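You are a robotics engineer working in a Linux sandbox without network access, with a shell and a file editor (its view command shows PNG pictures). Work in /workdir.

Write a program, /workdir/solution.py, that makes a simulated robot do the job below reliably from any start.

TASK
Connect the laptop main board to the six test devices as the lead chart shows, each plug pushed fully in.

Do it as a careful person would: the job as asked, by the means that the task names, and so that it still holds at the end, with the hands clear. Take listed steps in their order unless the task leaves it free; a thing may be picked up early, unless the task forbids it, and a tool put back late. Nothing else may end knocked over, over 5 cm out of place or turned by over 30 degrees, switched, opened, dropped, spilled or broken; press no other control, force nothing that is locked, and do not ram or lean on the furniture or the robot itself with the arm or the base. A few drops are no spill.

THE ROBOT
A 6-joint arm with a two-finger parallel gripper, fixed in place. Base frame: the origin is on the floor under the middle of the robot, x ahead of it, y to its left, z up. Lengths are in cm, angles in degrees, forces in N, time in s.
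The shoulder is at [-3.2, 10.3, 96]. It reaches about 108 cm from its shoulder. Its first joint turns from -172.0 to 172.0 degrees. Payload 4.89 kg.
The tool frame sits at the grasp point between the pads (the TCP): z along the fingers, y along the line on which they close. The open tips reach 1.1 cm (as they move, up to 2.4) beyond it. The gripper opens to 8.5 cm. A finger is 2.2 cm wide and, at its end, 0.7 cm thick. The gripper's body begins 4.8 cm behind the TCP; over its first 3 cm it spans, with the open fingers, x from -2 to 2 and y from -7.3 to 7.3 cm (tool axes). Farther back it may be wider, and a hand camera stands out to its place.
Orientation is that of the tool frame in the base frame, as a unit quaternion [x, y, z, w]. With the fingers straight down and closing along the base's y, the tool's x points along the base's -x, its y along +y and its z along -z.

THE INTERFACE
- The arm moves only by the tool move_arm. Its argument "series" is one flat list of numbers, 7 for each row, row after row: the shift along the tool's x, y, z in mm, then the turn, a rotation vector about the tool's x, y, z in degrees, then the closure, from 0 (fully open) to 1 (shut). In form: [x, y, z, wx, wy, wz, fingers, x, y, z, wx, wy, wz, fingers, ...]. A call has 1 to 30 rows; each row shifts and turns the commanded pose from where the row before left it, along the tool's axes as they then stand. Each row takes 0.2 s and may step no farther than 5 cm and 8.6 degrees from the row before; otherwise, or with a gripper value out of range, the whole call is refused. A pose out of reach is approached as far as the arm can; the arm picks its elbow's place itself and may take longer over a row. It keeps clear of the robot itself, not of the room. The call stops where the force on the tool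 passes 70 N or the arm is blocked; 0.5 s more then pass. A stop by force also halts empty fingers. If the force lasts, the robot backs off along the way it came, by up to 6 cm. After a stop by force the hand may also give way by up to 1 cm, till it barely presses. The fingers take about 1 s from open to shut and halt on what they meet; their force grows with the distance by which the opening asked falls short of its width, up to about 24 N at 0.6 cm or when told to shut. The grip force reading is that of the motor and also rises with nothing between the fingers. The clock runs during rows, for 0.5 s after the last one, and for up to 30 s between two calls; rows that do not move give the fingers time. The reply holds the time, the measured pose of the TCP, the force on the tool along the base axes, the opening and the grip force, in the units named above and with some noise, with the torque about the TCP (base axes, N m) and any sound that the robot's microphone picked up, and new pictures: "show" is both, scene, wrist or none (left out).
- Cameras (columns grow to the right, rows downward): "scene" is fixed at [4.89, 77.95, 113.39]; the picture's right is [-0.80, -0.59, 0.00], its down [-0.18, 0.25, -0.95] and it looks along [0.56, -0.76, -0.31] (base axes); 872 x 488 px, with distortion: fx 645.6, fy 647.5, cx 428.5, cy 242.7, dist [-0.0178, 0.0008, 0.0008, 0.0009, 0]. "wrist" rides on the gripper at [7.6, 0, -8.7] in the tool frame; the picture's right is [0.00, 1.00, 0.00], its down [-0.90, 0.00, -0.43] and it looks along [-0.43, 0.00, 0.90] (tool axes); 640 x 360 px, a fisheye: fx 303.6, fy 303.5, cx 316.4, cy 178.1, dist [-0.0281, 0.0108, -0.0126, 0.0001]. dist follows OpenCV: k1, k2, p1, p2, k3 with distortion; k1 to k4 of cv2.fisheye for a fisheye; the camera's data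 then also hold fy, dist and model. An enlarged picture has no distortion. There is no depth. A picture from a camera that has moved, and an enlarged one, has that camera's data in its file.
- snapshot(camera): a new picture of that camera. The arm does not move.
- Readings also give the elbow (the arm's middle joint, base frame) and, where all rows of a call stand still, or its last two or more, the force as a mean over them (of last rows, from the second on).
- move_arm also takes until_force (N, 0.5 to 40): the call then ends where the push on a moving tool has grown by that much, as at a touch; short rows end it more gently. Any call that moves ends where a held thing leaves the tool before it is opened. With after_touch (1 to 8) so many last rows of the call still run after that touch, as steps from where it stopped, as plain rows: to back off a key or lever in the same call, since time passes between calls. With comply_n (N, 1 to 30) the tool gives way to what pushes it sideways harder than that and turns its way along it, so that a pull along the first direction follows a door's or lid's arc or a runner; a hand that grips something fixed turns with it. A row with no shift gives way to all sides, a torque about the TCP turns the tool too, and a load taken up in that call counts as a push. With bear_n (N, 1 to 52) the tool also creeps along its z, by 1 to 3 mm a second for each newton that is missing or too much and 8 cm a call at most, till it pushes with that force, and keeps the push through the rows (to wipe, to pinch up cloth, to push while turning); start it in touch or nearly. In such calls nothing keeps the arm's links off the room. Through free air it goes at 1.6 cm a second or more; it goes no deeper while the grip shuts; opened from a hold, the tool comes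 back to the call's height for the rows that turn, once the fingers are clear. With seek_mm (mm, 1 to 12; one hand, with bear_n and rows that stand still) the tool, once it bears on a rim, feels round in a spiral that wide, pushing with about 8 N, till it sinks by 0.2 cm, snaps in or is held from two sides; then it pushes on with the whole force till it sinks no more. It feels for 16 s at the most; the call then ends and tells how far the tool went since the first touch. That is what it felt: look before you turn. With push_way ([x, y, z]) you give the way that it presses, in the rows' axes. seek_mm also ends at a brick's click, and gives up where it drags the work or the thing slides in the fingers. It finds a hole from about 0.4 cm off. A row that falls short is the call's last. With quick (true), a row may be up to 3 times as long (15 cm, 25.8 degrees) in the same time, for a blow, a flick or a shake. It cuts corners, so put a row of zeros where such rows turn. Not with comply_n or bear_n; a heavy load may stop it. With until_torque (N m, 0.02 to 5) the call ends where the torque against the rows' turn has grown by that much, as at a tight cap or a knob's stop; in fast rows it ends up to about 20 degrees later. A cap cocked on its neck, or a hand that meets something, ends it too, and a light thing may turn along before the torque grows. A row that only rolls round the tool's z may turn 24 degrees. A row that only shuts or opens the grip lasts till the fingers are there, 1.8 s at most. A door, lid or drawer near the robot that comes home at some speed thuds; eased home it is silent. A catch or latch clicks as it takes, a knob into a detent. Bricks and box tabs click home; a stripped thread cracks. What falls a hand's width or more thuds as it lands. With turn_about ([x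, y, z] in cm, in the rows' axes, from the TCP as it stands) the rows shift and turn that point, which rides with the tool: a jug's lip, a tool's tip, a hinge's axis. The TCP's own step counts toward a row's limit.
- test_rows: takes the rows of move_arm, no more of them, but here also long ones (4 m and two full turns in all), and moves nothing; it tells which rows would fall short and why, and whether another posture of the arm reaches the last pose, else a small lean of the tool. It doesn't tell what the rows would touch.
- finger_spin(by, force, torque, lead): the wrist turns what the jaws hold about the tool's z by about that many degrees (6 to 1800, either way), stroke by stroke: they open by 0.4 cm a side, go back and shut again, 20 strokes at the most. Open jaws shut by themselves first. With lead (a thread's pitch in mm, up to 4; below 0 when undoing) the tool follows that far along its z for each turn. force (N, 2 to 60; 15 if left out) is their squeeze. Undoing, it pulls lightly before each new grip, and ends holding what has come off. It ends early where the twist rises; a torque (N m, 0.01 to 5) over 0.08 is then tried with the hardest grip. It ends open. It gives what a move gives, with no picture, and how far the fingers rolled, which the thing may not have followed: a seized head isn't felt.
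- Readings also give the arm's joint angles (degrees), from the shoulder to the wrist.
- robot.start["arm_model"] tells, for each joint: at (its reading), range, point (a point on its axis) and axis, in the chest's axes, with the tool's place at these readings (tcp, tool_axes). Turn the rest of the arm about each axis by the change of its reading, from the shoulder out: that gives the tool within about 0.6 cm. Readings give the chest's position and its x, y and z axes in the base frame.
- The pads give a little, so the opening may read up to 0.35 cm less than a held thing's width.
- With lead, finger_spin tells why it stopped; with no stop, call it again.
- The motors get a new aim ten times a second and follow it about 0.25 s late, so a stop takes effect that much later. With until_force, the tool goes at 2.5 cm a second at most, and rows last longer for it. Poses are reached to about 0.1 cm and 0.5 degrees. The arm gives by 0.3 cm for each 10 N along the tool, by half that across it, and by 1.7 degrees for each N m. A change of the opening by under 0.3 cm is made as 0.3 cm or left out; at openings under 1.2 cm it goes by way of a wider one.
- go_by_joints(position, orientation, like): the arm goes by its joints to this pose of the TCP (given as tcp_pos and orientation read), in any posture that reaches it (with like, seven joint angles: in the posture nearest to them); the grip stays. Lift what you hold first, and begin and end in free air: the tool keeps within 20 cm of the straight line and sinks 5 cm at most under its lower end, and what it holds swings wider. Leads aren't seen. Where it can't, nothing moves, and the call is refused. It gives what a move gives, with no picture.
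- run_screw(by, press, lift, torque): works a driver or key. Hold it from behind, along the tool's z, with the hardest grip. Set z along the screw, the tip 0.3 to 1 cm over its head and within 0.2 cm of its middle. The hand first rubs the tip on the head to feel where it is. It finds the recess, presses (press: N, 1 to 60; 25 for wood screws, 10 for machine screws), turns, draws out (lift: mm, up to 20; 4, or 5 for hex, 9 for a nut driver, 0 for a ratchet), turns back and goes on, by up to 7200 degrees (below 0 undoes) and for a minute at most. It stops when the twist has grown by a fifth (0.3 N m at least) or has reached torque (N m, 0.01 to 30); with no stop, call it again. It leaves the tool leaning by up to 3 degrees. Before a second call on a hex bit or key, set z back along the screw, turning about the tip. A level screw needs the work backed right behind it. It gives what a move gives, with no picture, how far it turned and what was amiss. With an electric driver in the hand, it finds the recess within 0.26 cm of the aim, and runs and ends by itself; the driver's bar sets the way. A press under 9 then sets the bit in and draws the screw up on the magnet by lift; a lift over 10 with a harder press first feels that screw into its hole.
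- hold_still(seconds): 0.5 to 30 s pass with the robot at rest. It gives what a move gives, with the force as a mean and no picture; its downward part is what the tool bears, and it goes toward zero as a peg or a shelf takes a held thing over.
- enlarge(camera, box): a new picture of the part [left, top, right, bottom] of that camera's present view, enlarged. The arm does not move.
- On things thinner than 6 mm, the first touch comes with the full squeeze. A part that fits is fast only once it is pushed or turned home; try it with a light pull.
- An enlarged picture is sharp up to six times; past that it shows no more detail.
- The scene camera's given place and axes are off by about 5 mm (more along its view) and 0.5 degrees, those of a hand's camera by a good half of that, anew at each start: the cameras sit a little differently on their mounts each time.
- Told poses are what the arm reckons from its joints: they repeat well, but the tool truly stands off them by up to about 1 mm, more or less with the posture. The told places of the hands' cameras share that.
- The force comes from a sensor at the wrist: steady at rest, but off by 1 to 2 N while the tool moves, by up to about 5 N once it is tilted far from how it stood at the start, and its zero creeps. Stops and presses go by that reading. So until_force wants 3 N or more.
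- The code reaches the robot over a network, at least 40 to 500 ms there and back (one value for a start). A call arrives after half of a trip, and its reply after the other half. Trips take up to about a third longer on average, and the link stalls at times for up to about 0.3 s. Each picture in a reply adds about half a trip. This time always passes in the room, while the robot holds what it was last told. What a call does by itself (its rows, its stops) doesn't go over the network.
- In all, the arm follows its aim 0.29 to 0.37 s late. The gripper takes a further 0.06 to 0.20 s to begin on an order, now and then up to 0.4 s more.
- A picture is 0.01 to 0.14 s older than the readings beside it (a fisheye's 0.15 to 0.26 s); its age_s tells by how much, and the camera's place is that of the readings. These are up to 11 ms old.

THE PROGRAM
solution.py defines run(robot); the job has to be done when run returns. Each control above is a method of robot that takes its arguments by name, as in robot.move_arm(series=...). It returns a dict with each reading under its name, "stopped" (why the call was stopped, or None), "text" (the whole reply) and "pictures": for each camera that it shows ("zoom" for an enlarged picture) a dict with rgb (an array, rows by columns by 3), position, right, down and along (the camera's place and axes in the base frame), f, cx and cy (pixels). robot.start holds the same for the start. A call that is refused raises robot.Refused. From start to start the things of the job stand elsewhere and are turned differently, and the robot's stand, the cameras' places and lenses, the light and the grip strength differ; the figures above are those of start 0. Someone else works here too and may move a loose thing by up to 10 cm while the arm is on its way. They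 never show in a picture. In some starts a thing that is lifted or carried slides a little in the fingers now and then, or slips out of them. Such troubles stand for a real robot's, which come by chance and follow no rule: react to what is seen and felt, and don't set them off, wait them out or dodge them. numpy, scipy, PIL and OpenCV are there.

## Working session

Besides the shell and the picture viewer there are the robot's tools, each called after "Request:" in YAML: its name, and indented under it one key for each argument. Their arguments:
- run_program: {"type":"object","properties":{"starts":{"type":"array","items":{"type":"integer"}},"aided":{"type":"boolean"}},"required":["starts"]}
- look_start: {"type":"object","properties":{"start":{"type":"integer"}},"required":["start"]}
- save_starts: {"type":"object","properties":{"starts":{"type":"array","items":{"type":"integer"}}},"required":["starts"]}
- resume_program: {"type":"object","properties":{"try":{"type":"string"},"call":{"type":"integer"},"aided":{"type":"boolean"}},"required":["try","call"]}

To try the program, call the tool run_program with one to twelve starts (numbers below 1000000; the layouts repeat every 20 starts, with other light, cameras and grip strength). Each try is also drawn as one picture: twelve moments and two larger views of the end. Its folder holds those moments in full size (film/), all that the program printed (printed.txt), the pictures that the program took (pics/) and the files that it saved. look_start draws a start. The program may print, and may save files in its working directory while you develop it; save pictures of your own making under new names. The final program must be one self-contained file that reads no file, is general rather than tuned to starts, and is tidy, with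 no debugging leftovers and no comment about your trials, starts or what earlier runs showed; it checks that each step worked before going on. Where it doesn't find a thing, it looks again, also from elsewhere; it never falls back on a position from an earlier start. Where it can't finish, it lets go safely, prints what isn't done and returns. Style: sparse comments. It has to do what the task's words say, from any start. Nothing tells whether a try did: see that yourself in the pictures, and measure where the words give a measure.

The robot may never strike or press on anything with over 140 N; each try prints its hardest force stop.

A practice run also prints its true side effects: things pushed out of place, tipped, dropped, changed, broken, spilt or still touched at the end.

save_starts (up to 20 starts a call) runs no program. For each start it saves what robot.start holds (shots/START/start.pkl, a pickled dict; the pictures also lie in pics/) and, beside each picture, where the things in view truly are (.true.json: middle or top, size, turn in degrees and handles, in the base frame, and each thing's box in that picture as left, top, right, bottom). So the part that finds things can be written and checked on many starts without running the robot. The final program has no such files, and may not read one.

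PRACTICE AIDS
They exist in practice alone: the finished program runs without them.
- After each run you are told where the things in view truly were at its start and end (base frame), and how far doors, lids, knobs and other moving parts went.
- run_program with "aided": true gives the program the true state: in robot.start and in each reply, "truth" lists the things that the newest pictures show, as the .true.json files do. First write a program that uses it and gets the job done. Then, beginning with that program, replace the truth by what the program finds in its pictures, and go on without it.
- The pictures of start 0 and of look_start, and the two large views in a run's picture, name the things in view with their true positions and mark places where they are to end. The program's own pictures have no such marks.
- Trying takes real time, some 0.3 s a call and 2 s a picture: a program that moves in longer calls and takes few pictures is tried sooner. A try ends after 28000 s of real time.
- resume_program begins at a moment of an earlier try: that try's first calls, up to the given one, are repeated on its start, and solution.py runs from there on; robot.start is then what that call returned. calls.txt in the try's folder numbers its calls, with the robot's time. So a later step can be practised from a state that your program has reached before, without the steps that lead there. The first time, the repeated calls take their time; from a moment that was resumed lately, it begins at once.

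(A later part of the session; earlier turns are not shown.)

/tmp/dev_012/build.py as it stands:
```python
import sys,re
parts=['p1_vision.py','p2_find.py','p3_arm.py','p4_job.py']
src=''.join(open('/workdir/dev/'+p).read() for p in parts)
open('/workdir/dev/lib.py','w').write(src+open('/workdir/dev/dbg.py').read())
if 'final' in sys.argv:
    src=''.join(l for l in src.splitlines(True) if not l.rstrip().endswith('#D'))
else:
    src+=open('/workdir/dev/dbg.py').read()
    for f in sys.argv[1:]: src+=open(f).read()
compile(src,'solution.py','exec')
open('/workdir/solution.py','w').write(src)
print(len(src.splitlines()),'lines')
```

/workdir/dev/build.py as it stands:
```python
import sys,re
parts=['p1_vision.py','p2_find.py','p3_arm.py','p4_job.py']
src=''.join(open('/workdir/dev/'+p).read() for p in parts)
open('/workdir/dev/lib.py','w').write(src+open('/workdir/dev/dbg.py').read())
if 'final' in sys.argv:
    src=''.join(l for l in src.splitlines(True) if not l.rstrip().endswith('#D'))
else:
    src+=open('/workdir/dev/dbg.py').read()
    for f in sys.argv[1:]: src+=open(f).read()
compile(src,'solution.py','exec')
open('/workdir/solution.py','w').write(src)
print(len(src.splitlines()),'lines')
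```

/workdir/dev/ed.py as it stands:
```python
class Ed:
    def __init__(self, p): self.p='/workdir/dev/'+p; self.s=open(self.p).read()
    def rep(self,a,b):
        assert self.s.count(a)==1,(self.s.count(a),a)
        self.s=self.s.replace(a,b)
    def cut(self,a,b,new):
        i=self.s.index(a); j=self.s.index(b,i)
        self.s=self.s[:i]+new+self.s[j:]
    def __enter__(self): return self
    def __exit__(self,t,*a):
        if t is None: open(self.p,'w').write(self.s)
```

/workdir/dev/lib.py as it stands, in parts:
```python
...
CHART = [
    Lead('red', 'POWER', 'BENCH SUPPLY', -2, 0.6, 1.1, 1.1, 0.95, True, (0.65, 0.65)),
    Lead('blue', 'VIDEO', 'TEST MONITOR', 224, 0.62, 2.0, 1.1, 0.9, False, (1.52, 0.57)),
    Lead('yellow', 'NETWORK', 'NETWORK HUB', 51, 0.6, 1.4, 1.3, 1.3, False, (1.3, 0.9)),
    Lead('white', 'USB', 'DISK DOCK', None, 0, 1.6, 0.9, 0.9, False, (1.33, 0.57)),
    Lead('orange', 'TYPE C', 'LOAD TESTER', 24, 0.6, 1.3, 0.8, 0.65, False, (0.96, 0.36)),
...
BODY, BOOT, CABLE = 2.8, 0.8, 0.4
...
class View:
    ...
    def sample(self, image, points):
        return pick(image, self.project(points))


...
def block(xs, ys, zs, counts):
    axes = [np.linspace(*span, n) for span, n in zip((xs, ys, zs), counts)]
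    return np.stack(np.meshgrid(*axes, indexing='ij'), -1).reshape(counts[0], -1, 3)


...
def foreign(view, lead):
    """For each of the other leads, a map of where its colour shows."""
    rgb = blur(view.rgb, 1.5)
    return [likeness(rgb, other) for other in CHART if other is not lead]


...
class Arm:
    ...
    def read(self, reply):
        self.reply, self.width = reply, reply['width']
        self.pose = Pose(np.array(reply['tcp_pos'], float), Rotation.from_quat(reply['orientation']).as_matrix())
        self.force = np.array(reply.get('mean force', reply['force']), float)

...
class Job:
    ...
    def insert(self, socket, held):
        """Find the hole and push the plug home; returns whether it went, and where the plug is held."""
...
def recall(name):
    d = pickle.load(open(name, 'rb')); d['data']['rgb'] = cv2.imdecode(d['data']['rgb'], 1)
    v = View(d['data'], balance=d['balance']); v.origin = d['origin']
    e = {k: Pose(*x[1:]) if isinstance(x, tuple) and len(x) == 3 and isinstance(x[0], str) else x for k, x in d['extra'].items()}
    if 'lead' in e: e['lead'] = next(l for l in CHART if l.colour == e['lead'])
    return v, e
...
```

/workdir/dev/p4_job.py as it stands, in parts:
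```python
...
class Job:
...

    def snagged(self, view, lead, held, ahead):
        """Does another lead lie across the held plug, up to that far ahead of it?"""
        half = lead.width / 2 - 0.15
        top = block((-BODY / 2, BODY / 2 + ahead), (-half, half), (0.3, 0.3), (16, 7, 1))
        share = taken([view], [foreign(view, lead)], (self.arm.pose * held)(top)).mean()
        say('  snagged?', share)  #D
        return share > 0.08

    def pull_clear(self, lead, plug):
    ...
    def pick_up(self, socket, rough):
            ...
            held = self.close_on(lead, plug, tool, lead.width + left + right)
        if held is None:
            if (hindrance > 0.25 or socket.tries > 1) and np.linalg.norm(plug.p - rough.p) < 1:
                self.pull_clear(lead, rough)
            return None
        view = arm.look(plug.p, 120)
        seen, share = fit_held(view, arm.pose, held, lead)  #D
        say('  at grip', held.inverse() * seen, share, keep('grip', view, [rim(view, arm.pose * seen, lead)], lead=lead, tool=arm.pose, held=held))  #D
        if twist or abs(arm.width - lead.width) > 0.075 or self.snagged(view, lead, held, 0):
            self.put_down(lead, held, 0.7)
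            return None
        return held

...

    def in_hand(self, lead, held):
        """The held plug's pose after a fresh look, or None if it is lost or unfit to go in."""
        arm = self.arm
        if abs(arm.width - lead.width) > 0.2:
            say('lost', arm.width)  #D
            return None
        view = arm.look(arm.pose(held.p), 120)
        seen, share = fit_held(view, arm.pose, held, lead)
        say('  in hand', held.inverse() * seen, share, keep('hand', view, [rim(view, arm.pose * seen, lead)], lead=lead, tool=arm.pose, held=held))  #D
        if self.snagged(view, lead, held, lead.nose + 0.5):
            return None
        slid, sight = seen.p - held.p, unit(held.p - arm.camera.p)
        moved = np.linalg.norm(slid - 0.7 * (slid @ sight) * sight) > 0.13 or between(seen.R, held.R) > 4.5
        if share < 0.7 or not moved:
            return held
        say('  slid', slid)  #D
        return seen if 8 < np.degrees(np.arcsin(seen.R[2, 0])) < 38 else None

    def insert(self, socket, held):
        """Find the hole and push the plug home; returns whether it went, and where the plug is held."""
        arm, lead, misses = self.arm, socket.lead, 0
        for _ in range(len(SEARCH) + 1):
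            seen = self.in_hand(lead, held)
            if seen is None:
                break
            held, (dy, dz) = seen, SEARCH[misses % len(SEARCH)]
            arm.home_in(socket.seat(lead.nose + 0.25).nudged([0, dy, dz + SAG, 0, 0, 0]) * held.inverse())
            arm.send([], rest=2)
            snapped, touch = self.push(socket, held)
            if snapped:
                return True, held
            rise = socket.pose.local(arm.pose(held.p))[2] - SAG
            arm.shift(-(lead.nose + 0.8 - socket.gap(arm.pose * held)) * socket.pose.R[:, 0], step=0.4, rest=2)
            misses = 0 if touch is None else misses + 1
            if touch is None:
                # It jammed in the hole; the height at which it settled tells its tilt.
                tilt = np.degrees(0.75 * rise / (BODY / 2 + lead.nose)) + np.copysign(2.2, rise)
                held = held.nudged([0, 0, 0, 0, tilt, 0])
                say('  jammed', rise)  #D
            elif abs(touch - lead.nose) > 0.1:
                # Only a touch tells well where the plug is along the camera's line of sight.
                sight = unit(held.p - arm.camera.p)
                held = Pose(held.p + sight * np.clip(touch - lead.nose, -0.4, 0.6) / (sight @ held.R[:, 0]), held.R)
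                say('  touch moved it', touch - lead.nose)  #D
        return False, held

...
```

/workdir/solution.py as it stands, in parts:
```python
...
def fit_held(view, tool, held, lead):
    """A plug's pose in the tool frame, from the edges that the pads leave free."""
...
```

View /workdir/start0/pics/000_scene.png

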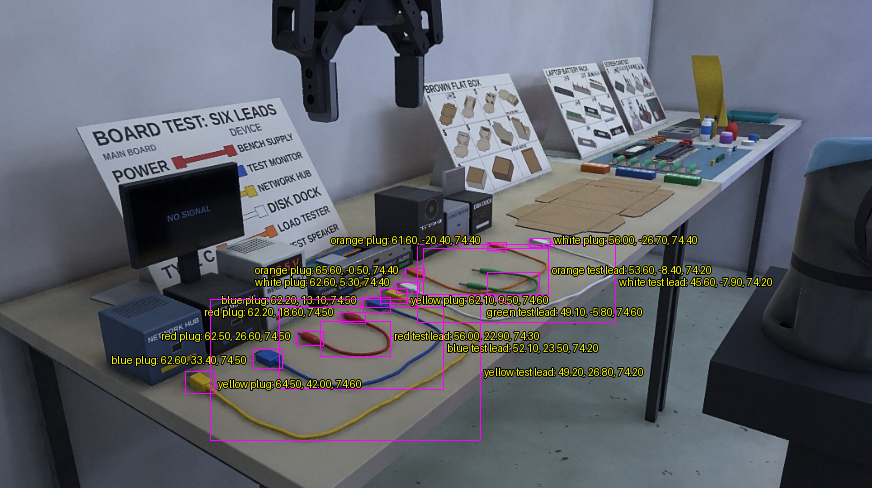

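```bash
cd /workdir && ls runs/024_start75009 | grep jpg | sed -n 44,70p; grep -n "===== VIDEO" -A60 runs/024_start75009/printed.txt | grep -v "offer\|    push" | cut -c1-220 | head -70
```

```text
d044_hand.jpg
d045_check.jpg
d046_plan.jpg
d047_plan.jpg
d048_plan.jpg
d049_look.jpg
d050_look.jpg
d051_grip.jpg
d052_hand.jpg
d053_hand.jpg
d054_hand.jpg
d055_hand.jpg
d056_hand.jpg
d057_hand.jpg
d058_hand.jpg
d059_plan.jpg
d060_plan.jpg
d061_plan.jpg
d062_plan.jpg
d063_plan.jpg
d064_plan.jpg
d065_look.jpg
d066_look.jpg
d067_grip.jpg
d068_hand.jpg
d069_check.jpg
d070_plan.jpg
```

```bash
cd /workdir && cat dev/mont.py; python3 dev/mont.py v/a.png 3 520 runs/024_start75009/d049*.jpg runs/024_start75009/d050*.jpg runs/024_start75009/d051*.jpg runs/024_start75009/d052*.jpg runs/024_start75009/d053*.jpg runs/024_start75009/d058*.jpg
```

```text
import sys,cv2,numpy as np
def mont(files,out,cols=3,size=None):
    ims=[cv2.imread(f) if isinstance(f,str) else f for f in files]
    if size: ims=[cv2.resize(i,(size,int(i.shape[0]*size/i.shape[1])),interpolation=cv2.INTER_AREA) for i in ims]
    h=max(i.shape[0] for i in ims); w=max(i.shape[1] for i in ims)
    rows=(len(ims)+cols-1)//cols
    M=np.zeros((rows*h,cols*w,3),np.uint8)
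    for k,i in enumerate(ims):
        M[k//cols*h:k//cols*h+i.shape[0],k%cols*w:k%cols*w+i.shape[1]]=i
    cv2.imwrite(out,M)
if __name__=='__main__':
    mont(sys.argv[4:],sys.argv[1],int(sys.argv[2]),int(sys.argv[3]) or None)
```

View /workdir/v/a.png

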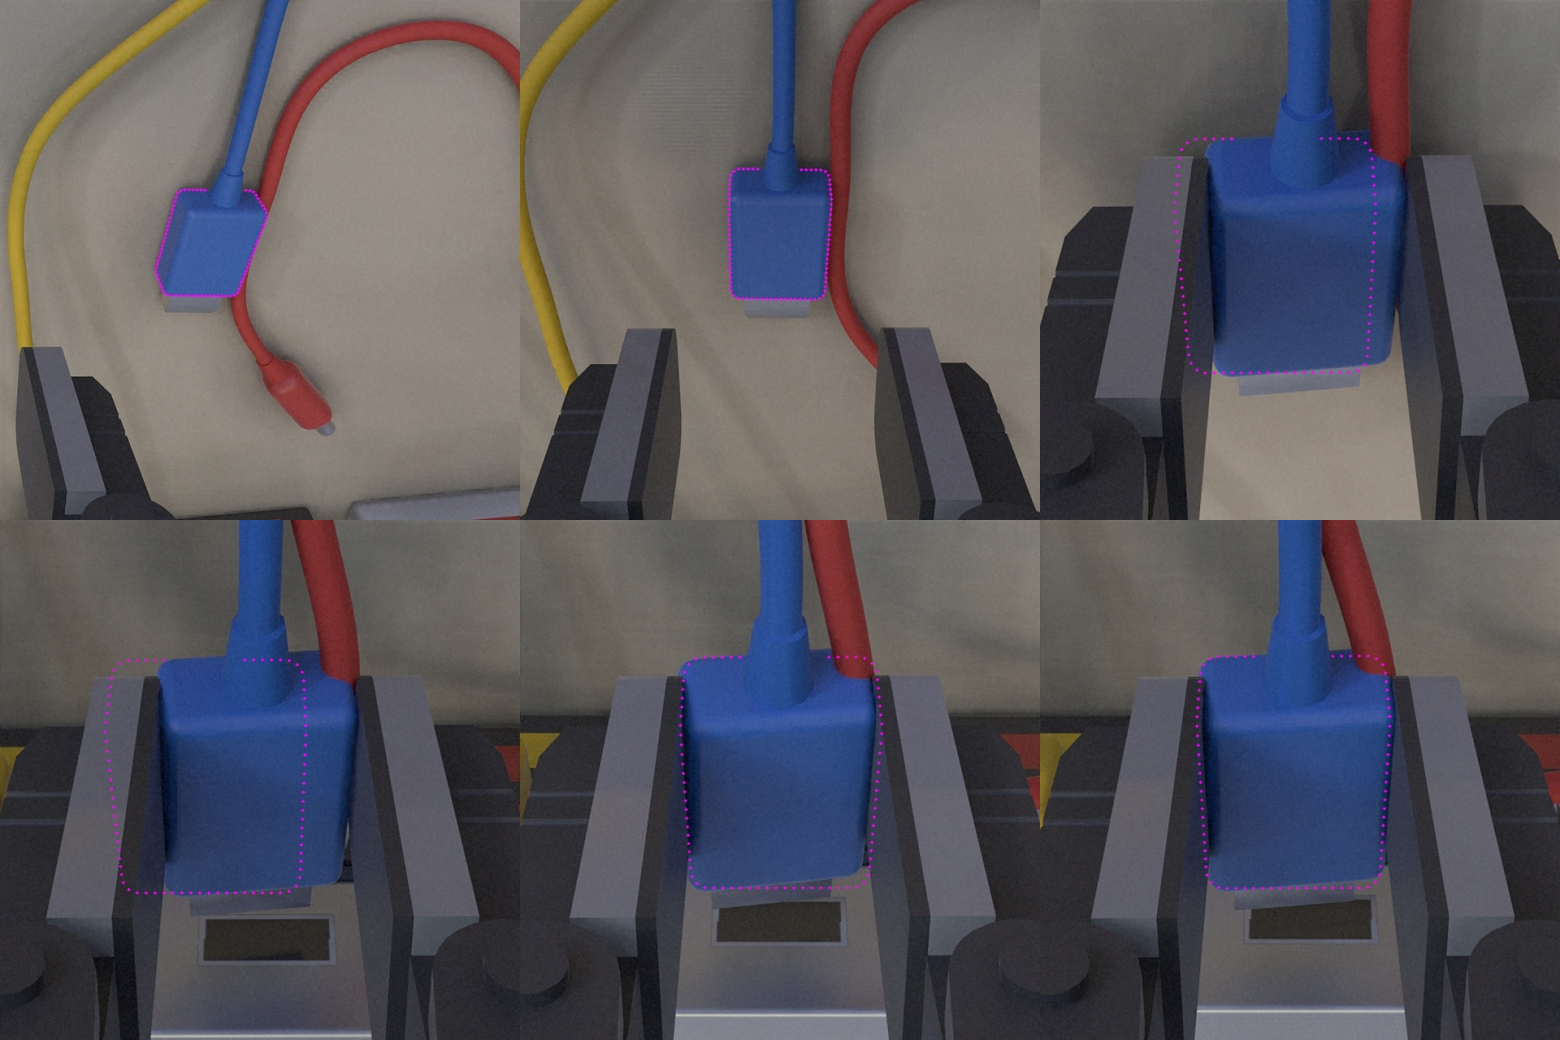

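```bash
cd /workdir && grep -n "=====" runs/024_start75009/printed.txt; awk '/===== +VIDEO/{f=1} f' runs/024_start75009/printed.txt | grep -v "offer\|    push" | cut -c1-220 | head -50
```

```text
(no output)
```

```bash
cd /workdir && head -c 1500 runs/024_start75009/printed.txt; echo; wc runs/024_start75009/printed.txt; ls runs/024_start75009 | grep -v "^d0\|^d1"; cat dev/dbg.py; cat dev/events.py
```

```text
tries [1, 1, 1, 1, 2, 1, 1, 1, 1, 1, 1, 1]
All twelve plugs are in.

 2 18 68 runs/024_start75009/printed.txt
calls.txt
film
film.png
log.txt
pics
printed.txt
solution.py


import pickle, time, os
np.set_printoptions(precision=2, suppress=True, linewidth=200)
COUNT = [0]
def say(*a):
    print(*[f'{x:.2f}' if isinstance(x, (float, np.floating)) else (f'{x.p}{np.round(angles(x.R),1)}' if isinstance(x, Pose) else x) for x in a], **({'file': open('log.txt', 'a')} if __file__.endswith('solution.py') else {}))
def overlay(view, parts):
    im = np.ascontiguousarray((255*(view.data['rgb'][..., ::-1]/255.)**.75).astype(np.uint8))
    for k, pts in enumerate(parts):
        for u, v in view.project(np.reshape(pts, (-1, 3))):
            if abs(u)<5000 and abs(v)<5000: cv2.circle(im, (int(round(u*16)), int(round(v*16))), 20, [(255, 0, 255), (255, 255, 0)][k % 2], -1, cv2.LINE_AA, 4)
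    return im
def keep(tag, view, parts=(), **extra):
    COUNT[0] += 1
    name = f'd{COUNT[0]:03d}_{tag}'
    cv2.imwrite(name + '.jpg', overlay(view, parts))
    data = dict(view.data); data['rgb'] = cv2.imencode('.png', data['rgb'])[1]
    extra = {k: ('pose', v.p, v.R) if isinstance(v, Pose) else (v.colour if isinstance(v, Lead) else v) for k, v in extra.items()}
    pickle.dump(dict(data=data, origin=view.origin, balance=view.balance, extra=extra), open(name + '.pkl', 'wb'))
    return name
def recall(name):
    d = pickle.load(open(name, 'rb')); d['data']['rgb'] = cv2.imdecode(d['data']['rgb'], 1)
    v = View(d['data'], balance=d['balance']); v.origin = d['origin']
    e = {k: Pose(*x[1:]) if isinstance(x, tuple) and len(x) == 3 and isinstance(x[0], str) else x for k, x in d['extra'].items()}
    if 'lead' in e: e['lead'] = next(l for l in CHART if l.colour == e['lead'])
    return v, e
def rim(view, pose, lead):
    return pose(plug_outline(view, pose, body_points(lead))[0])
def socket_marks(pose, lead, bar):
    w, h = lead.hole
    return pose([[0, a * w / 2, b * h / 2] for a in (-1, 0, 1) for b in (-1, 0, 1)] + [[0, a * bar[0] / 2, b * bar[1] / 2 - bar[2]] for a in (-1, 0, 1) for b in (-1, 1)])
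import sys,re,glob
import numpy as np
num=lambda l:[float(x) for x in re.findall(r'-?\d+\.?\d*',re.sub(r'd\d+_\w+','',l))]
for d in sys.argv[1:]:
    L=open(d+'/log.txt').read().splitlines()
    print('##',d, *[l[:34] for l in L if l.startswith('mount')], 'socket looks',sum(l.startswith('socket') for l in L))
    blocks=[];cur=None;offers={}
    for l in L:
        if 'offer' in l:
            m=re.match(r'\s*offer (.*?) \[',l); offers[m.group(1)]=l
        if l.startswith('====='): cur=[l,offers.get(' '.join(l.split()[1:-3]),'')]; blocks.append(cur)
        elif cur is not None and 'offer' not in l: cur.append(l)
    for b in blocks:
        ev=[]
        hands=[l for l in b if 'in hand' in l]; grips=[l for l in b if 'at grip' in l]
        rnd='red' in b[0] or 'green' in b[0]
        if len(hands)!=1: ev.append(f'{len(hands)} pushes')
        for l in b:
            if l.startswith('inspect'):
                n=num(l); o=num(b[1].split('[',1)[1]) if b[1] else n
                if len(n)<13 or np.hypot(n[6]-o[0],n[7]-o[1])>0.7 or n[12]<0.7 or abs(n[10])>5 or abs(n[11])>5 or n[8]>75: ev.append(l[:110]+' offer '+str(o[:2]))
            if 'room' in l and num(l)[0]>0.1: ev.append(l[:36])
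            if 'in hand' in l or 'at grip' in l:
                n=num(l)
                if (rnd and (abs(n[0])>0.15 or n[6]<0.7)) or (not rnd and (np.linalg.norm(n[:3])>0.35 or abs(n[4])>4 or n[6]<0.8)): ev.append(l.strip())
            if any(k in l for k in ('slid','STOP','lost','put down','touch moved','cable','jammed')): ev.append(l.strip()[:100])
            if 'snagged' in l and num(l)[0]>0.05: ev.append(l.strip())
            if l.startswith('check'):
                n=num(l)
                if n[0]>0.12 or n[-1]<0.6: ev.append(l.strip())
            if 'approach' in l and not re.search(r'\(13, np.float64\(-?0.0\)',l): ev.append(l.strip())
            if '  down' in l and (abs(num(l)[2])>0.15 or np.linalg.norm(num(l)[3:6])>3.5): ev.append(l.strip())
            if '  grip' in l and np.linalg.norm(num(l)[2:5])>4: ev.append(l.strip())
        p=[num(l) for l in b if 'push' in l]
        if p:
            m=np.abs(np.array([q[3:6] for q in p])).max(0)
            if m[0]>24 or max(m[1:])>6: ev.append(f'forces {m}')
        if ev: print(b[0][6:]); [print('     ',e) for e in ev]
```

```bash
cd /workdir && cat > /tmp/st.py <<'E'
import re,glob,numpy as np
num=lambda l:[float(x) for x in re.findall(r'-?\d+\.?\d*',re.sub(r'd\d+_\w+','',l))]
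rows=[]
for d in sorted(glob.glob('runs/01[679]_*')+glob.glob('runs/02[24]_*')):
    try: L=open(d+'/log.txt').read().splitlines()
    except: continue
    blocks=[];cur=None
    for l in L:
        if l.startswith('====='): cur=[l]; blocks.append(cur)
        elif cur is not None and 'offer' not in l: cur.append(l)
    for b in blocks:
        g=[num(l)[6] for l in b if 'at grip' in l]
        h=[num(l)[6] for l in b if 'in hand' in l]
        s=[num(l)[0] for l in b if 'snagged' in l]
        w=[num(l)[0] for l in b if l.startswith('  grip')]
        ok=any('push' in l and 'True' in l for l in b)
        if g: rows.append((d[5:],b[0][6:30],g[0],h,s,ok,w))
print(len(rows))
for r in rows:
    if r[2]<0.62 or (r[3] and r[3][0]<0.62) or not r[5] or len(r[3])>2: print(*r)
E
python3 /tmp/st.py
```

```text
744
016_start21 BENCH SUPPLY red t 396.9 0.67 [0.55, 1.0] [0.0, 0.0, 0.0] True [1.13]
016_start22 TEST SPEAKER green t 617 0.0 [] [] False [0.96]
016_start23 BENCH SUPPLY red t 332.2 1.0 [0.44] [0.0, 0.0] True [1.11]
016_start24 AUDIO green t 198.80 1.0 [0.58] [0.0, 0.0] True [0.88]
016_start24 BENCH SUPPLY red t 352.0 0.75 [0.5, 0.88] [0.0, 0.0, 0.0] True [1.09]
016_start28 POWER red t 56.50 0.58 [0.47] [0.0, 0.03] True [1.07]
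016_start28 BENCH SUPPLY red t 407.4 0.89 [0.39, 0.44, 0.86] [0.0, 0.0, 0.0, 0.0] True [1.07]
016_start30 AUDIO green t 185.20 1.0 [0.62, 1.0, 1.0] [0.0, 0.03, 0.01, 0.0] True [0.88]
016_start30 BENCH SUPPLY red t 356.5 0.55 [0.5, 1.0] [0.0, 0.0, 0.0] True [1.12]
016_start31 POWER red t 90.20 0.82 [0.47] [0.0, 0.02] True [1.08]
016_start31 BENCH SUPPLY red t 315.6 0.88 [0.67, 0.78, 0.5] [0.0, 0.0, 0.0, 0.0] True [1.12]
016_start34 TYPE C orange t 151.70 1.0 [] [0.0] False [1.29]
016_start34 POWER red t 179.70 1.0 [0.47] [0.0, 0.02] True [1.12]
016_start34 USB white t 281.90 0.37 [] [0.0] False [1.61]
016_start38 POWER red t 108.40 0.5 [0.41] [0.0, 0.01] True [1.08]
017_start53 USB white t 297.20 0.71 [] [0.3] False [1.64]
017_start53 USB white t 326.70 0.37 [] [] False [1.73]
017_start62 TEST SPEAKER green t 558 0.82 [] [] False [0.92]
019_start107 TEST SPEAKER green t 543 1.0 [1.0, 1.0, 1.0, 1.0, 1.0, 1.0] [0.0, 0.0, 0.0, 0.0, 0.0, 0.0, 0.0] False [0.92]
019_start122 TEST SPEAKER green t 712 1.0 [] [] False [0.94]
022_start10142 TEST SPEAKER green t 596 0.78 [] [] False [0.92]
022_start4513 USB white t 288.60 0.52 [] [0.29] False [1.64]
022_start4513 USB white t 317.30 0.87 [] [0.03] False [1.61]
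022_start4513 USB white t 343.80 0.78 [] [0.32] False [1.61]
022_start7817 USB white t 301.90 1.0 [0.99, 0.95] [0.01, 0.03, 0.0] False [1.6]
022_start8919 TEST SPEAKER green t 527 1.0 [1.0, 1.0, 1.0, 1.0, 1.0, 1.0] [0.0, 0.0, 0.0, 0.0, 0.0, 0.0, 0.0] True [0.92]
022_start9034 USB white t 264.10 0.6 [1.0] [0.0, 0.01] False [1.61]
024_start108007 AUDIO green t 331.20 1.0 [1.0] [0.0, 0.08] False [0.91]
024_start108007 DISK DOCK white t 529.10 1.0 [] [0.08] False [1.6]
024_start20002 TEST SPEAKER green t 573 0.8 [] [] False [0.91]
024_start219019 VIDEO blue t 109.60 1.0 [1.0] [0.0, 0.0] False [1.99]
024_start219019 AUDIO green t 194.40 1.0 [1.0] [0.0, 0.09] False [0.91]
024_start31013 USB white t 296.90 0.41 [] [] False [1.72]
024_start330033 USB white t 295.30 0.32 [] [] False [1.68]
024_start330033 USB white t 325.80 0.48 [0.43, 0.64, 0.75] [0.02, 0.01, 0.0, 0.0] False [1.65]
024_start441042 TEST SPEAKER green t 632 0.92 [] [] False [0.92]
024_start75009 VIDEO blue t 271.90 0.36 [0.24, 0.37, 0.43, 0.36, 0.52, 0.4, 0.55] [0.0, 0.0, 0.0, 0.0, 0.0, 0.0, 0.0, 0.0] False [2.03]
024_start86015 TEST SPEAKER green t 567 1.0 [1.0, 1.0, 1.0] [0.0, 0.0, 0.0, 0.0] True [0.92]
```

```bash
cd /workdir && for s in 108007 219019; do grep -B2 "snagged? 0.0[89]" runs/024_start$s/log.txt | cut -c1-160; done
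```

```text
  snagged? 0.00
  in hand [0.16 0.02 0.  ][ 0.  0. -0.] 1.00 d060_hand
  snagged? 0.08
--
  snagged? 0.00
  in hand [ 0.08 -0.01  0.  ][-0.  0.  0.] 1.00 d067_hand
  snagged? 0.08
--
  grip 1.60 27.10 [-0.7  -0.73  0.89]
  at grip [ 0.   -0.02  0.  ][ 0.2 -0.2 -0.2] 1.00 d090_grip
  snagged? 0.08
  snagged? 0.00
  in hand [ 0.01 -0.03  0.  ][-0.  0.  0.] 1.00 d043_hand
  snagged? 0.09
```

```bash
cd /workdir && python3 dev/mont.py v/a.png 4 400 runs/024_start108007/d060_hand.jpg runs/024_start108007/d067_hand.jpg runs/024_start108007/d090_grip.jpg runs/024_start219019/d043_hand.jpg
```

```text
(no output)
```

View /workdir/v/a.png

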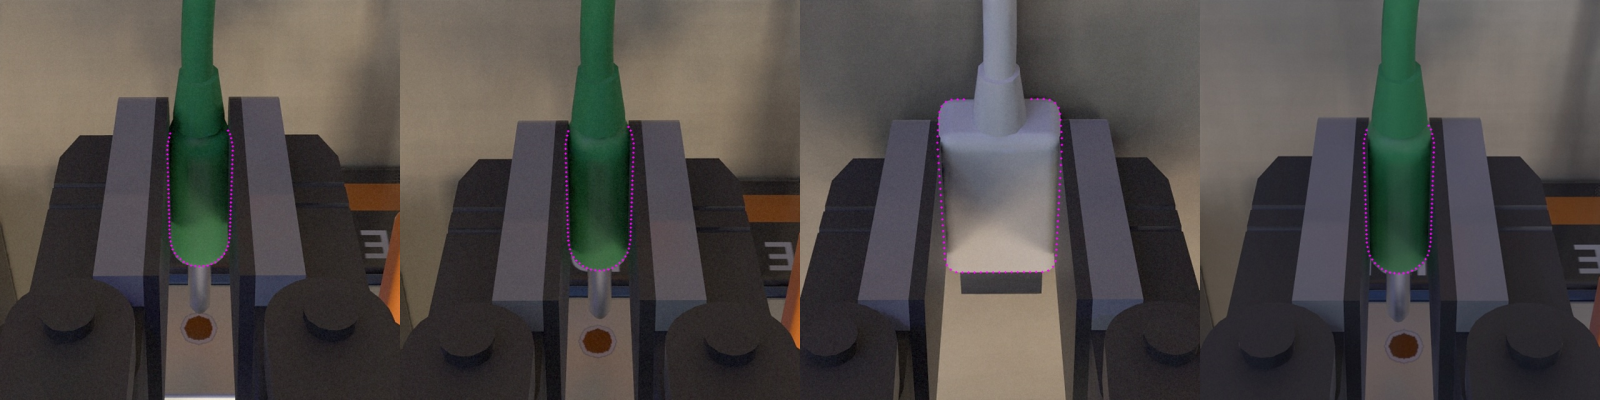

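```bash
cd /workdir && cat > /tmp/sn.py <<'E'
import sys,glob; sys.path.insert(0,'dev')
from lib import *
out=[]
for f in sorted(glob.glob('runs/01[79]_*/d*_[gh][ra][in][pd].pkl')+glob.glob('runs/02[24]_*/d*_[gh][ra][in][pd].pkl')):
    v,e=recall(f); lead=e['lead']; held=e['held']; ahead=0 if 'grip' in f else lead.nose+0.5
    half=lead.width/2-0.15
    top=block((-BODY/2,BODY/2+ahead),(-half,half),(0.3,0.3),(16,7,1))
    pts=(e['tool']*held)(top)
    m=np.array([v.sample(im,pts) for im in foreign(v,lead)])
    s=m.max(0).mean()
    if s>0.03:
        names=[l.colour for l in CHART if l is not lead]
        out.append(f)
        print(f[5:],lead.colour,round(float(s),3),names[int(np.argmax(m.reshape(5,-1).mean(1)))],np.round(m.max(0).mean(1),1))
E
python3 /tmp/sn.py
```

```text
017_start49/d035_grip.pkl orange 0.048 red [0.  0.  0.  0.  0.  0.  0.  0.1 0.1 0.1 0.1 0.1 0.1 0.  0.  0. ]
017_start53/d036_hand.pkl green 0.033 blue [0.  0.  0.  0.  0.  0.  0.  0.  0.  0.  0.  0.5 0.  0.  0.  0. ]
017_start53/d059_grip.pkl white 0.297 yellow [0.3 0.3 0.3 0.4 0.3 0.3 0.3 0.3 0.3 0.3 0.3 0.3 0.3 0.3 0.3 0.3]
017_start53/d065_grip.pkl white 0.3 yellow [0.3 0.4 0.4 0.3 0.3 0.3 0.1 0.3 0.3 0.3 0.3 0.3 0.3 0.3 0.3 0.3]
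017_start53/d072_hand.pkl white 0.052 yellow [0.1 0.  0.  0.  0.  0.  0.  0.  0.  0.  0.  0.  0.1 0.  0.3 0.3]
017_start53/d087_grip.pkl white 0.046 blue [0.3 0.2 0.1 0.1 0.  0.  0.  0.  0.  0.  0.  0.  0.  0.  0.  0. ]
017_start55/d035_grip.pkl orange 0.045 green [0.  0.  0.  0.  0.  0.  0.  0.  0.  0.  0.  0.  0.  0.  0.  0.7]
017_start55/d108_hand.pkl yellow 0.065 blue [0.  0.  0.  0.  0.  0.  0.  0.  0.  0.  0.  0.  0.4 0.6 0.  0. ]
017_start56/d019_grip.pkl orange 0.035 red [0.  0.  0.  0.  0.  0.  0.2 0.1 0.  0.1 0.  0.1 0.1 0.  0.  0. ]
017_start56/d036_hand.pkl green 0.03 blue [0.  0.  0.  0.  0.  0.  0.  0.  0.  0.  0.  0.5 0.  0.  0.  0. ]
017_start56/d083_grip.pkl white 0.068 blue [0.5 0.3 0.2 0.1 0.  0.  0.  0.  0.  0.  0.  0.  0.  0.  0.  0. ]
017_start56/d084_hand.pkl white 0.054 blue [0.3 0.3 0.2 0.1 0.  0.  0.  0.  0.  0.  0.  0.  0.  0.  0.  0. ]
017_start62/d052_hand.pkl green 0.035 blue [0.  0.  0.  0.  0.  0.  0.  0.  0.  0.  0.  0.5 0.  0.  0.  0. ]
017_start69/d083_grip.pkl white 0.04 blue [0.3 0.2 0.  0.  0.  0.  0.  0.  0.  0.  0.  0.  0.  0.  0.  0. ]
019_start101/d044_hand.pkl green 0.03 blue [0.  0.  0.  0.  0.  0.  0.  0.  0.  0.  0.  0.5 0.  0.  0.  0. ]
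019_start104/d028_hand.pkl green 0.034 blue [0.  0.  0.  0.  0.  0.  0.  0.  0.  0.  0.5 0.  0.  0.  0.  0. ]
019_start104/d060_hand.pkl white 0.046 yellow [0.  0.  0.  0.  0.  0.  0.  0.  0.  0.  0.  0.  0.  0.  0.4 0.4]
019_start107/d062_hand.pkl green 0.063 orange [0.  0.  0.  0.  0.  0.  0.  0.  0.  0.  0.4 0.  0.  0.  0.5 0.1]
019_start108/d083_grip.pkl white 0.031 blue [0.3 0.1 0.  0.  0.  0.  0.  0.  0.  0.  0.  0.  0.  0.  0.  0. ]
019_start110/d044_hand.pkl green 0.033 blue [0.  0.  0.  0.  0.  0.  0.  0.  0.  0.  0.5 0.  0.  0.  0.  0. ]
019_start111/d052_hand.pkl green 0.035 blue [0.  0.  0.  0.  0.  0.  0.  0.  0.  0.  0.6 0.  0.  0.  0.  0. ]
019_start112/d052_hand.pkl green 0.033 blue [0.  0.  0.  0.  0.  0.  0.  0.  0.  0.  0.  0.5 0.  0.  0.  0. ]
019_start114/d036_hand.pkl green 0.033 blue [0.  0.  0.  0.  0.  0.  0.  0.  0.  0.  0.5 0.  0.  0.  0.  0. ]
019_start118/d036_hand.pkl white 0.036 yellow [0.  0.  0.  0.  0.  0.  0.  0.  0.  0.  0.  0.  0.1 0.  0.1 0.4]
019_start122/d054_hand.pkl green 0.035 blue [0.  0.  0.  0.  0.  0.  0.  0.  0.  0.  0.  0.6 0.  0.  0.  0. ]
022_start10142/d044_hand.pkl yellow 0.063 white [0.  0.  0.  0.  0.  0.  0.  0.  0.  0.  0.  0.5 0.4 0.1 0.  0. ]
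022_start10142/d052_hand.pkl green 0.031 blue [0.  0.  0.  0.  0.  0.  0.  0.  0.  0.  0.5 0.  0.  0.  0.  0. ]
022_start10142/d060_hand.pkl white 0.049 blue [0.2 0.1 0.  0.  0.  0.  0.  0.  0.  0.  0.  0.1 0.2 0.  0.  0.2]
022_start10142/d075_grip.pkl white 0.077 blue [0.4 0.2 0.2 0.2 0.1 0.1 0.  0.  0.  0.  0.  0.  0.  0.  0.  0. ]
022_start10142/d076_hand.pkl white 0.042 blue [0.2 0.2 0.1 0.1 0.  0.  0.  0.  0.  0.  0.  0.  0.  0.  0.  0. ]
022_start1200/d052_hand.pkl yellow 0.059 white [0.  0.  0.  0.  0.  0.  0.  0.  0.  0.  0.  0.5 0.3 0.1 0.  0. ]
022_start4513/d059_grip.pkl white 0.289 yellow [0.3 0.3 0.3 0.3 0.3 0.3 0.3 0.3 0.3 0.3 0.3 0.3 0.3 0.3 0.3 0.3]
022_start4513/d071_grip.pkl white 0.321 orange [0.3 0.3 0.3 0.4 0.3 0.3 0.4 0.3 0.3 0.3 0.4 0.3 0.3 0.3 0.4 0.3]
022_start5615/d044_hand.pkl green 0.036 blue [0.  0.  0.  0.  0.  0.  0.  0.  0.  0.  0.  0.6 0.  0.  0.  0. ]
022_start5615/d083_grip.pkl white 0.052 blue [0.3 0.2 0.1 0.1 0.1 0.  0.  0.  0.  0.  0.  0.  0.  0.  0.  0. ]
022_start6716/d083_grip.pkl white 0.041 blue [0.3 0.3 0.1 0.  0.  0.  0.  0.  0.  0.  0.  0.  0.  0.  0.  0. ]
022_start7817/d091_grip.pkl white 0.032 blue [0.3 0.2 0.  0.  0.  0.  0.  0.  0.  0.  0.  0.  0.  0.  0.  0. ]
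022_start8919/d044_hand.pkl green 0.044 orange [0.  0.  0.  0.  0.  0.  0.  0.  0.  0.  0.1 0.  0.  0.  0.5 0.1]
024_start108007/d043_grip.pkl white 0.053 blue [0.3 0.3 0.1 0.1 0.  0.  0.  0.  0.  0.  0.  0.  0.  0.  0.  0. ]
024_start108007/d044_hand.pkl white 0.037 blue [0.2 0.2 0.  0.  0.  0.  0.  0.  0.  0.  0.  0.1 0.1 0.  0.  0. ]
024_start108007/d060_hand.pkl green 0.082 orange [0.  0.  0.  0.  0.  0.  0.  0.  0.  0.  0.4 0.  0.  0.  0.4 0.4]
024_start108007/d067_hand.pkl green 0.075 orange [0.  0.  0.  0.  0.  0.  0.  0.  0.  0.  0.1 0.  0.  0.  0.5 0.6]
024_start108007/d090_grip.pkl white 0.084 blue [0.5 0.4 0.2 0.1 0.1 0.  0.  0.  0.  0.  0.  0.  0.  0.  0.  0. ]
024_start108007/d120_grip.pkl white 0.073 blue [0.5 0.4 0.1 0.1 0.  0.  0.  0.  0.  0.  0.  0.  0.  0.  0.  0. ]
024_start108007/d121_hand.pkl white 0.069 blue [0.4 0.3 0.2 0.1 0.  0.  0.  0.  0.  0.  0.  0.  0.  0.  0.  0. ]
024_start20002/d052_hand.pkl green 0.037 blue [0.  0.  0.  0.  0.  0.  0.  0.  0.  0.  0.1 0.5 0.  0.  0.  0. ]
024_start20002/d083_grip.pkl white 0.059 blue [0.4 0.2 0.1 0.1 0.1 0.  0.  0.  0.  0.  0.  0.  0.  0.  0.  0. ]
024_start20002/d084_hand.pkl white 0.045 blue [0.3 0.2 0.1 0.1 0.  0.  0.  0.  0.  0.  0.  0.  0.  0.  0.  0. ]
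024_start219019/d043_hand.pkl green 0.09 orange [0.  0.  0.  0.  0.  0.  0.  0.  0.  0.  0.4 0.  0.  0.  0.6 0.5]
024_start219019/d074_hand.pkl green 0.056 orange [0.  0.  0.  0.  0.  0.  0.  0.  0.  0.  0.  0.  0.  0.  0.4 0.4]
024_start330033/d059_grip.pkl white 0.271 yellow [0.3 0.3 0.3 0.3 0.3 0.3 0.3 0.3 0.2 0.2 0.3 0.3 0.3 0.3 0.3 0.3]
024_start330033/d098_grip.pkl white 0.049 blue [0.3 0.2 0.2 0.  0.  0.  0.  0.  0.  0.  0.  0.  0.  0.  0.  0. ]
024_start441042/d052_hand.pkl green 0.033 blue [0.  0.  0.  0.  0.  0.  0.  0.  0.  0.  0.5 0.  0.  0.  0.  0. ]
```

```bash
cd /workdir && cp -r dev /tmp/dev_backup_ctx5 && cat > /tmp/e.py <<'E'
import sys; sys.path.insert(0,'dev')
from ed import Ed
with Ed('p4_job.py') as e:
    e.rep('''    def snagged(self, view, lead, held, ahead):
        """Does another lead lie across the held plug, up to that far ahead of it?"""
        half = lead.width / 2 - 0.15
''','''    def snagged(self, view, socket, held, ahead):
        """Does another lead lie across the held plug, up to that far ahead of it?"""
        half = socket.lead.width / 2 - 0.15
''')
    e.rep('''[foreign(view, lead)], (self.arm.pose * held)(top)).mean()''','''[foreign(view, socket.lead)], (self.arm.pose * held)(top)).mean()''')
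    e.rep('''        return share > 0.08
''','''        # A trace of colour that comes back grasp after grasp is a reflection, not a lead.
        return share > 0.05 + 0.04 * socket.tries
''')
    e.rep('''        if twist or abs(arm.width - lead.width) > 0.075 or self.snagged(view, lead, held, 0):
''','''        askew = not lead.round and socket.tries < 4 and fit_held(view, arm.pose, held, lead)[1] < 0.5
        if twist or askew or abs(arm.width - lead.width) > 0.075 or self.snagged(view, socket, held, 0):
''')
    e.rep('''    def in_hand(self, lead, held):
        """The held plug's pose after a fresh look, or None if it is lost or unfit to go in."""
        arm = self.arm
''','''    def in_hand(self, socket, held):
        """The held plug's pose after a fresh look, or None if it is lost or unfit to go in."""
        arm, lead = self.arm, socket.lead
''')
    e.rep('''self.snagged(view, lead, held, lead.nose + 0.5)''','''self.snagged(view, socket, held, lead.nose + 0.5)''')
    e.rep('''seen = self.in_hand(lead, held)''','''seen = self.in_hand(socket, held)''')
E
python3 /tmp/e.py && python3 dev/build.py && diff /tmp/dev_backup_ctx5/p4_job.py dev/p4_job.py; python3 -m py_compile solution.py && echo ok
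```

```text
1144 lines
277c277
<     def snagged(self, view, lead, held, ahead):
---
>     def snagged(self, view, socket, held, ahead):
279c279
<         half = lead.width / 2 - 0.15
---
>         half = socket.lead.width / 2 - 0.15
281c281
<         share = taken([view], [foreign(view, lead)], (self.arm.pose * held)(top)).mean()
---
>         share = taken([view], [foreign(view, socket.lead)], (self.arm.pose * held)(top)).mean()
283c283,284
<         return share > 0.08
---
>         # A trace of colour that comes back grasp after grasp is a reflection, not a lead.
>         return share > 0.05 + 0.04 * socket.tries
332c333,334
<         if twist or abs(arm.width - lead.width) > 0.075 or self.snagged(view, lead, held, 0):
---
>         askew = not lead.round and socket.tries < 4 and fit_held(view, arm.pose, held, lead)[1] < 0.5
>         if twist or askew or abs(arm.width - lead.width) > 0.075 or self.snagged(view, socket, held, 0):
393c395
<     def in_hand(self, lead, held):
---
>     def in_hand(self, socket, held):
395c397
<         arm = self.arm
---
>         arm, lead = self.arm, socket.lead
402c404
<         if self.snagged(view, lead, held, lead.nose + 0.5):
---
>         if self.snagged(view, socket, held, lead.nose + 0.5):
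415c417
<             seen = self.in_hand(lead, held)
---
>             seen = self.in_hand(socket, held)
ok
```

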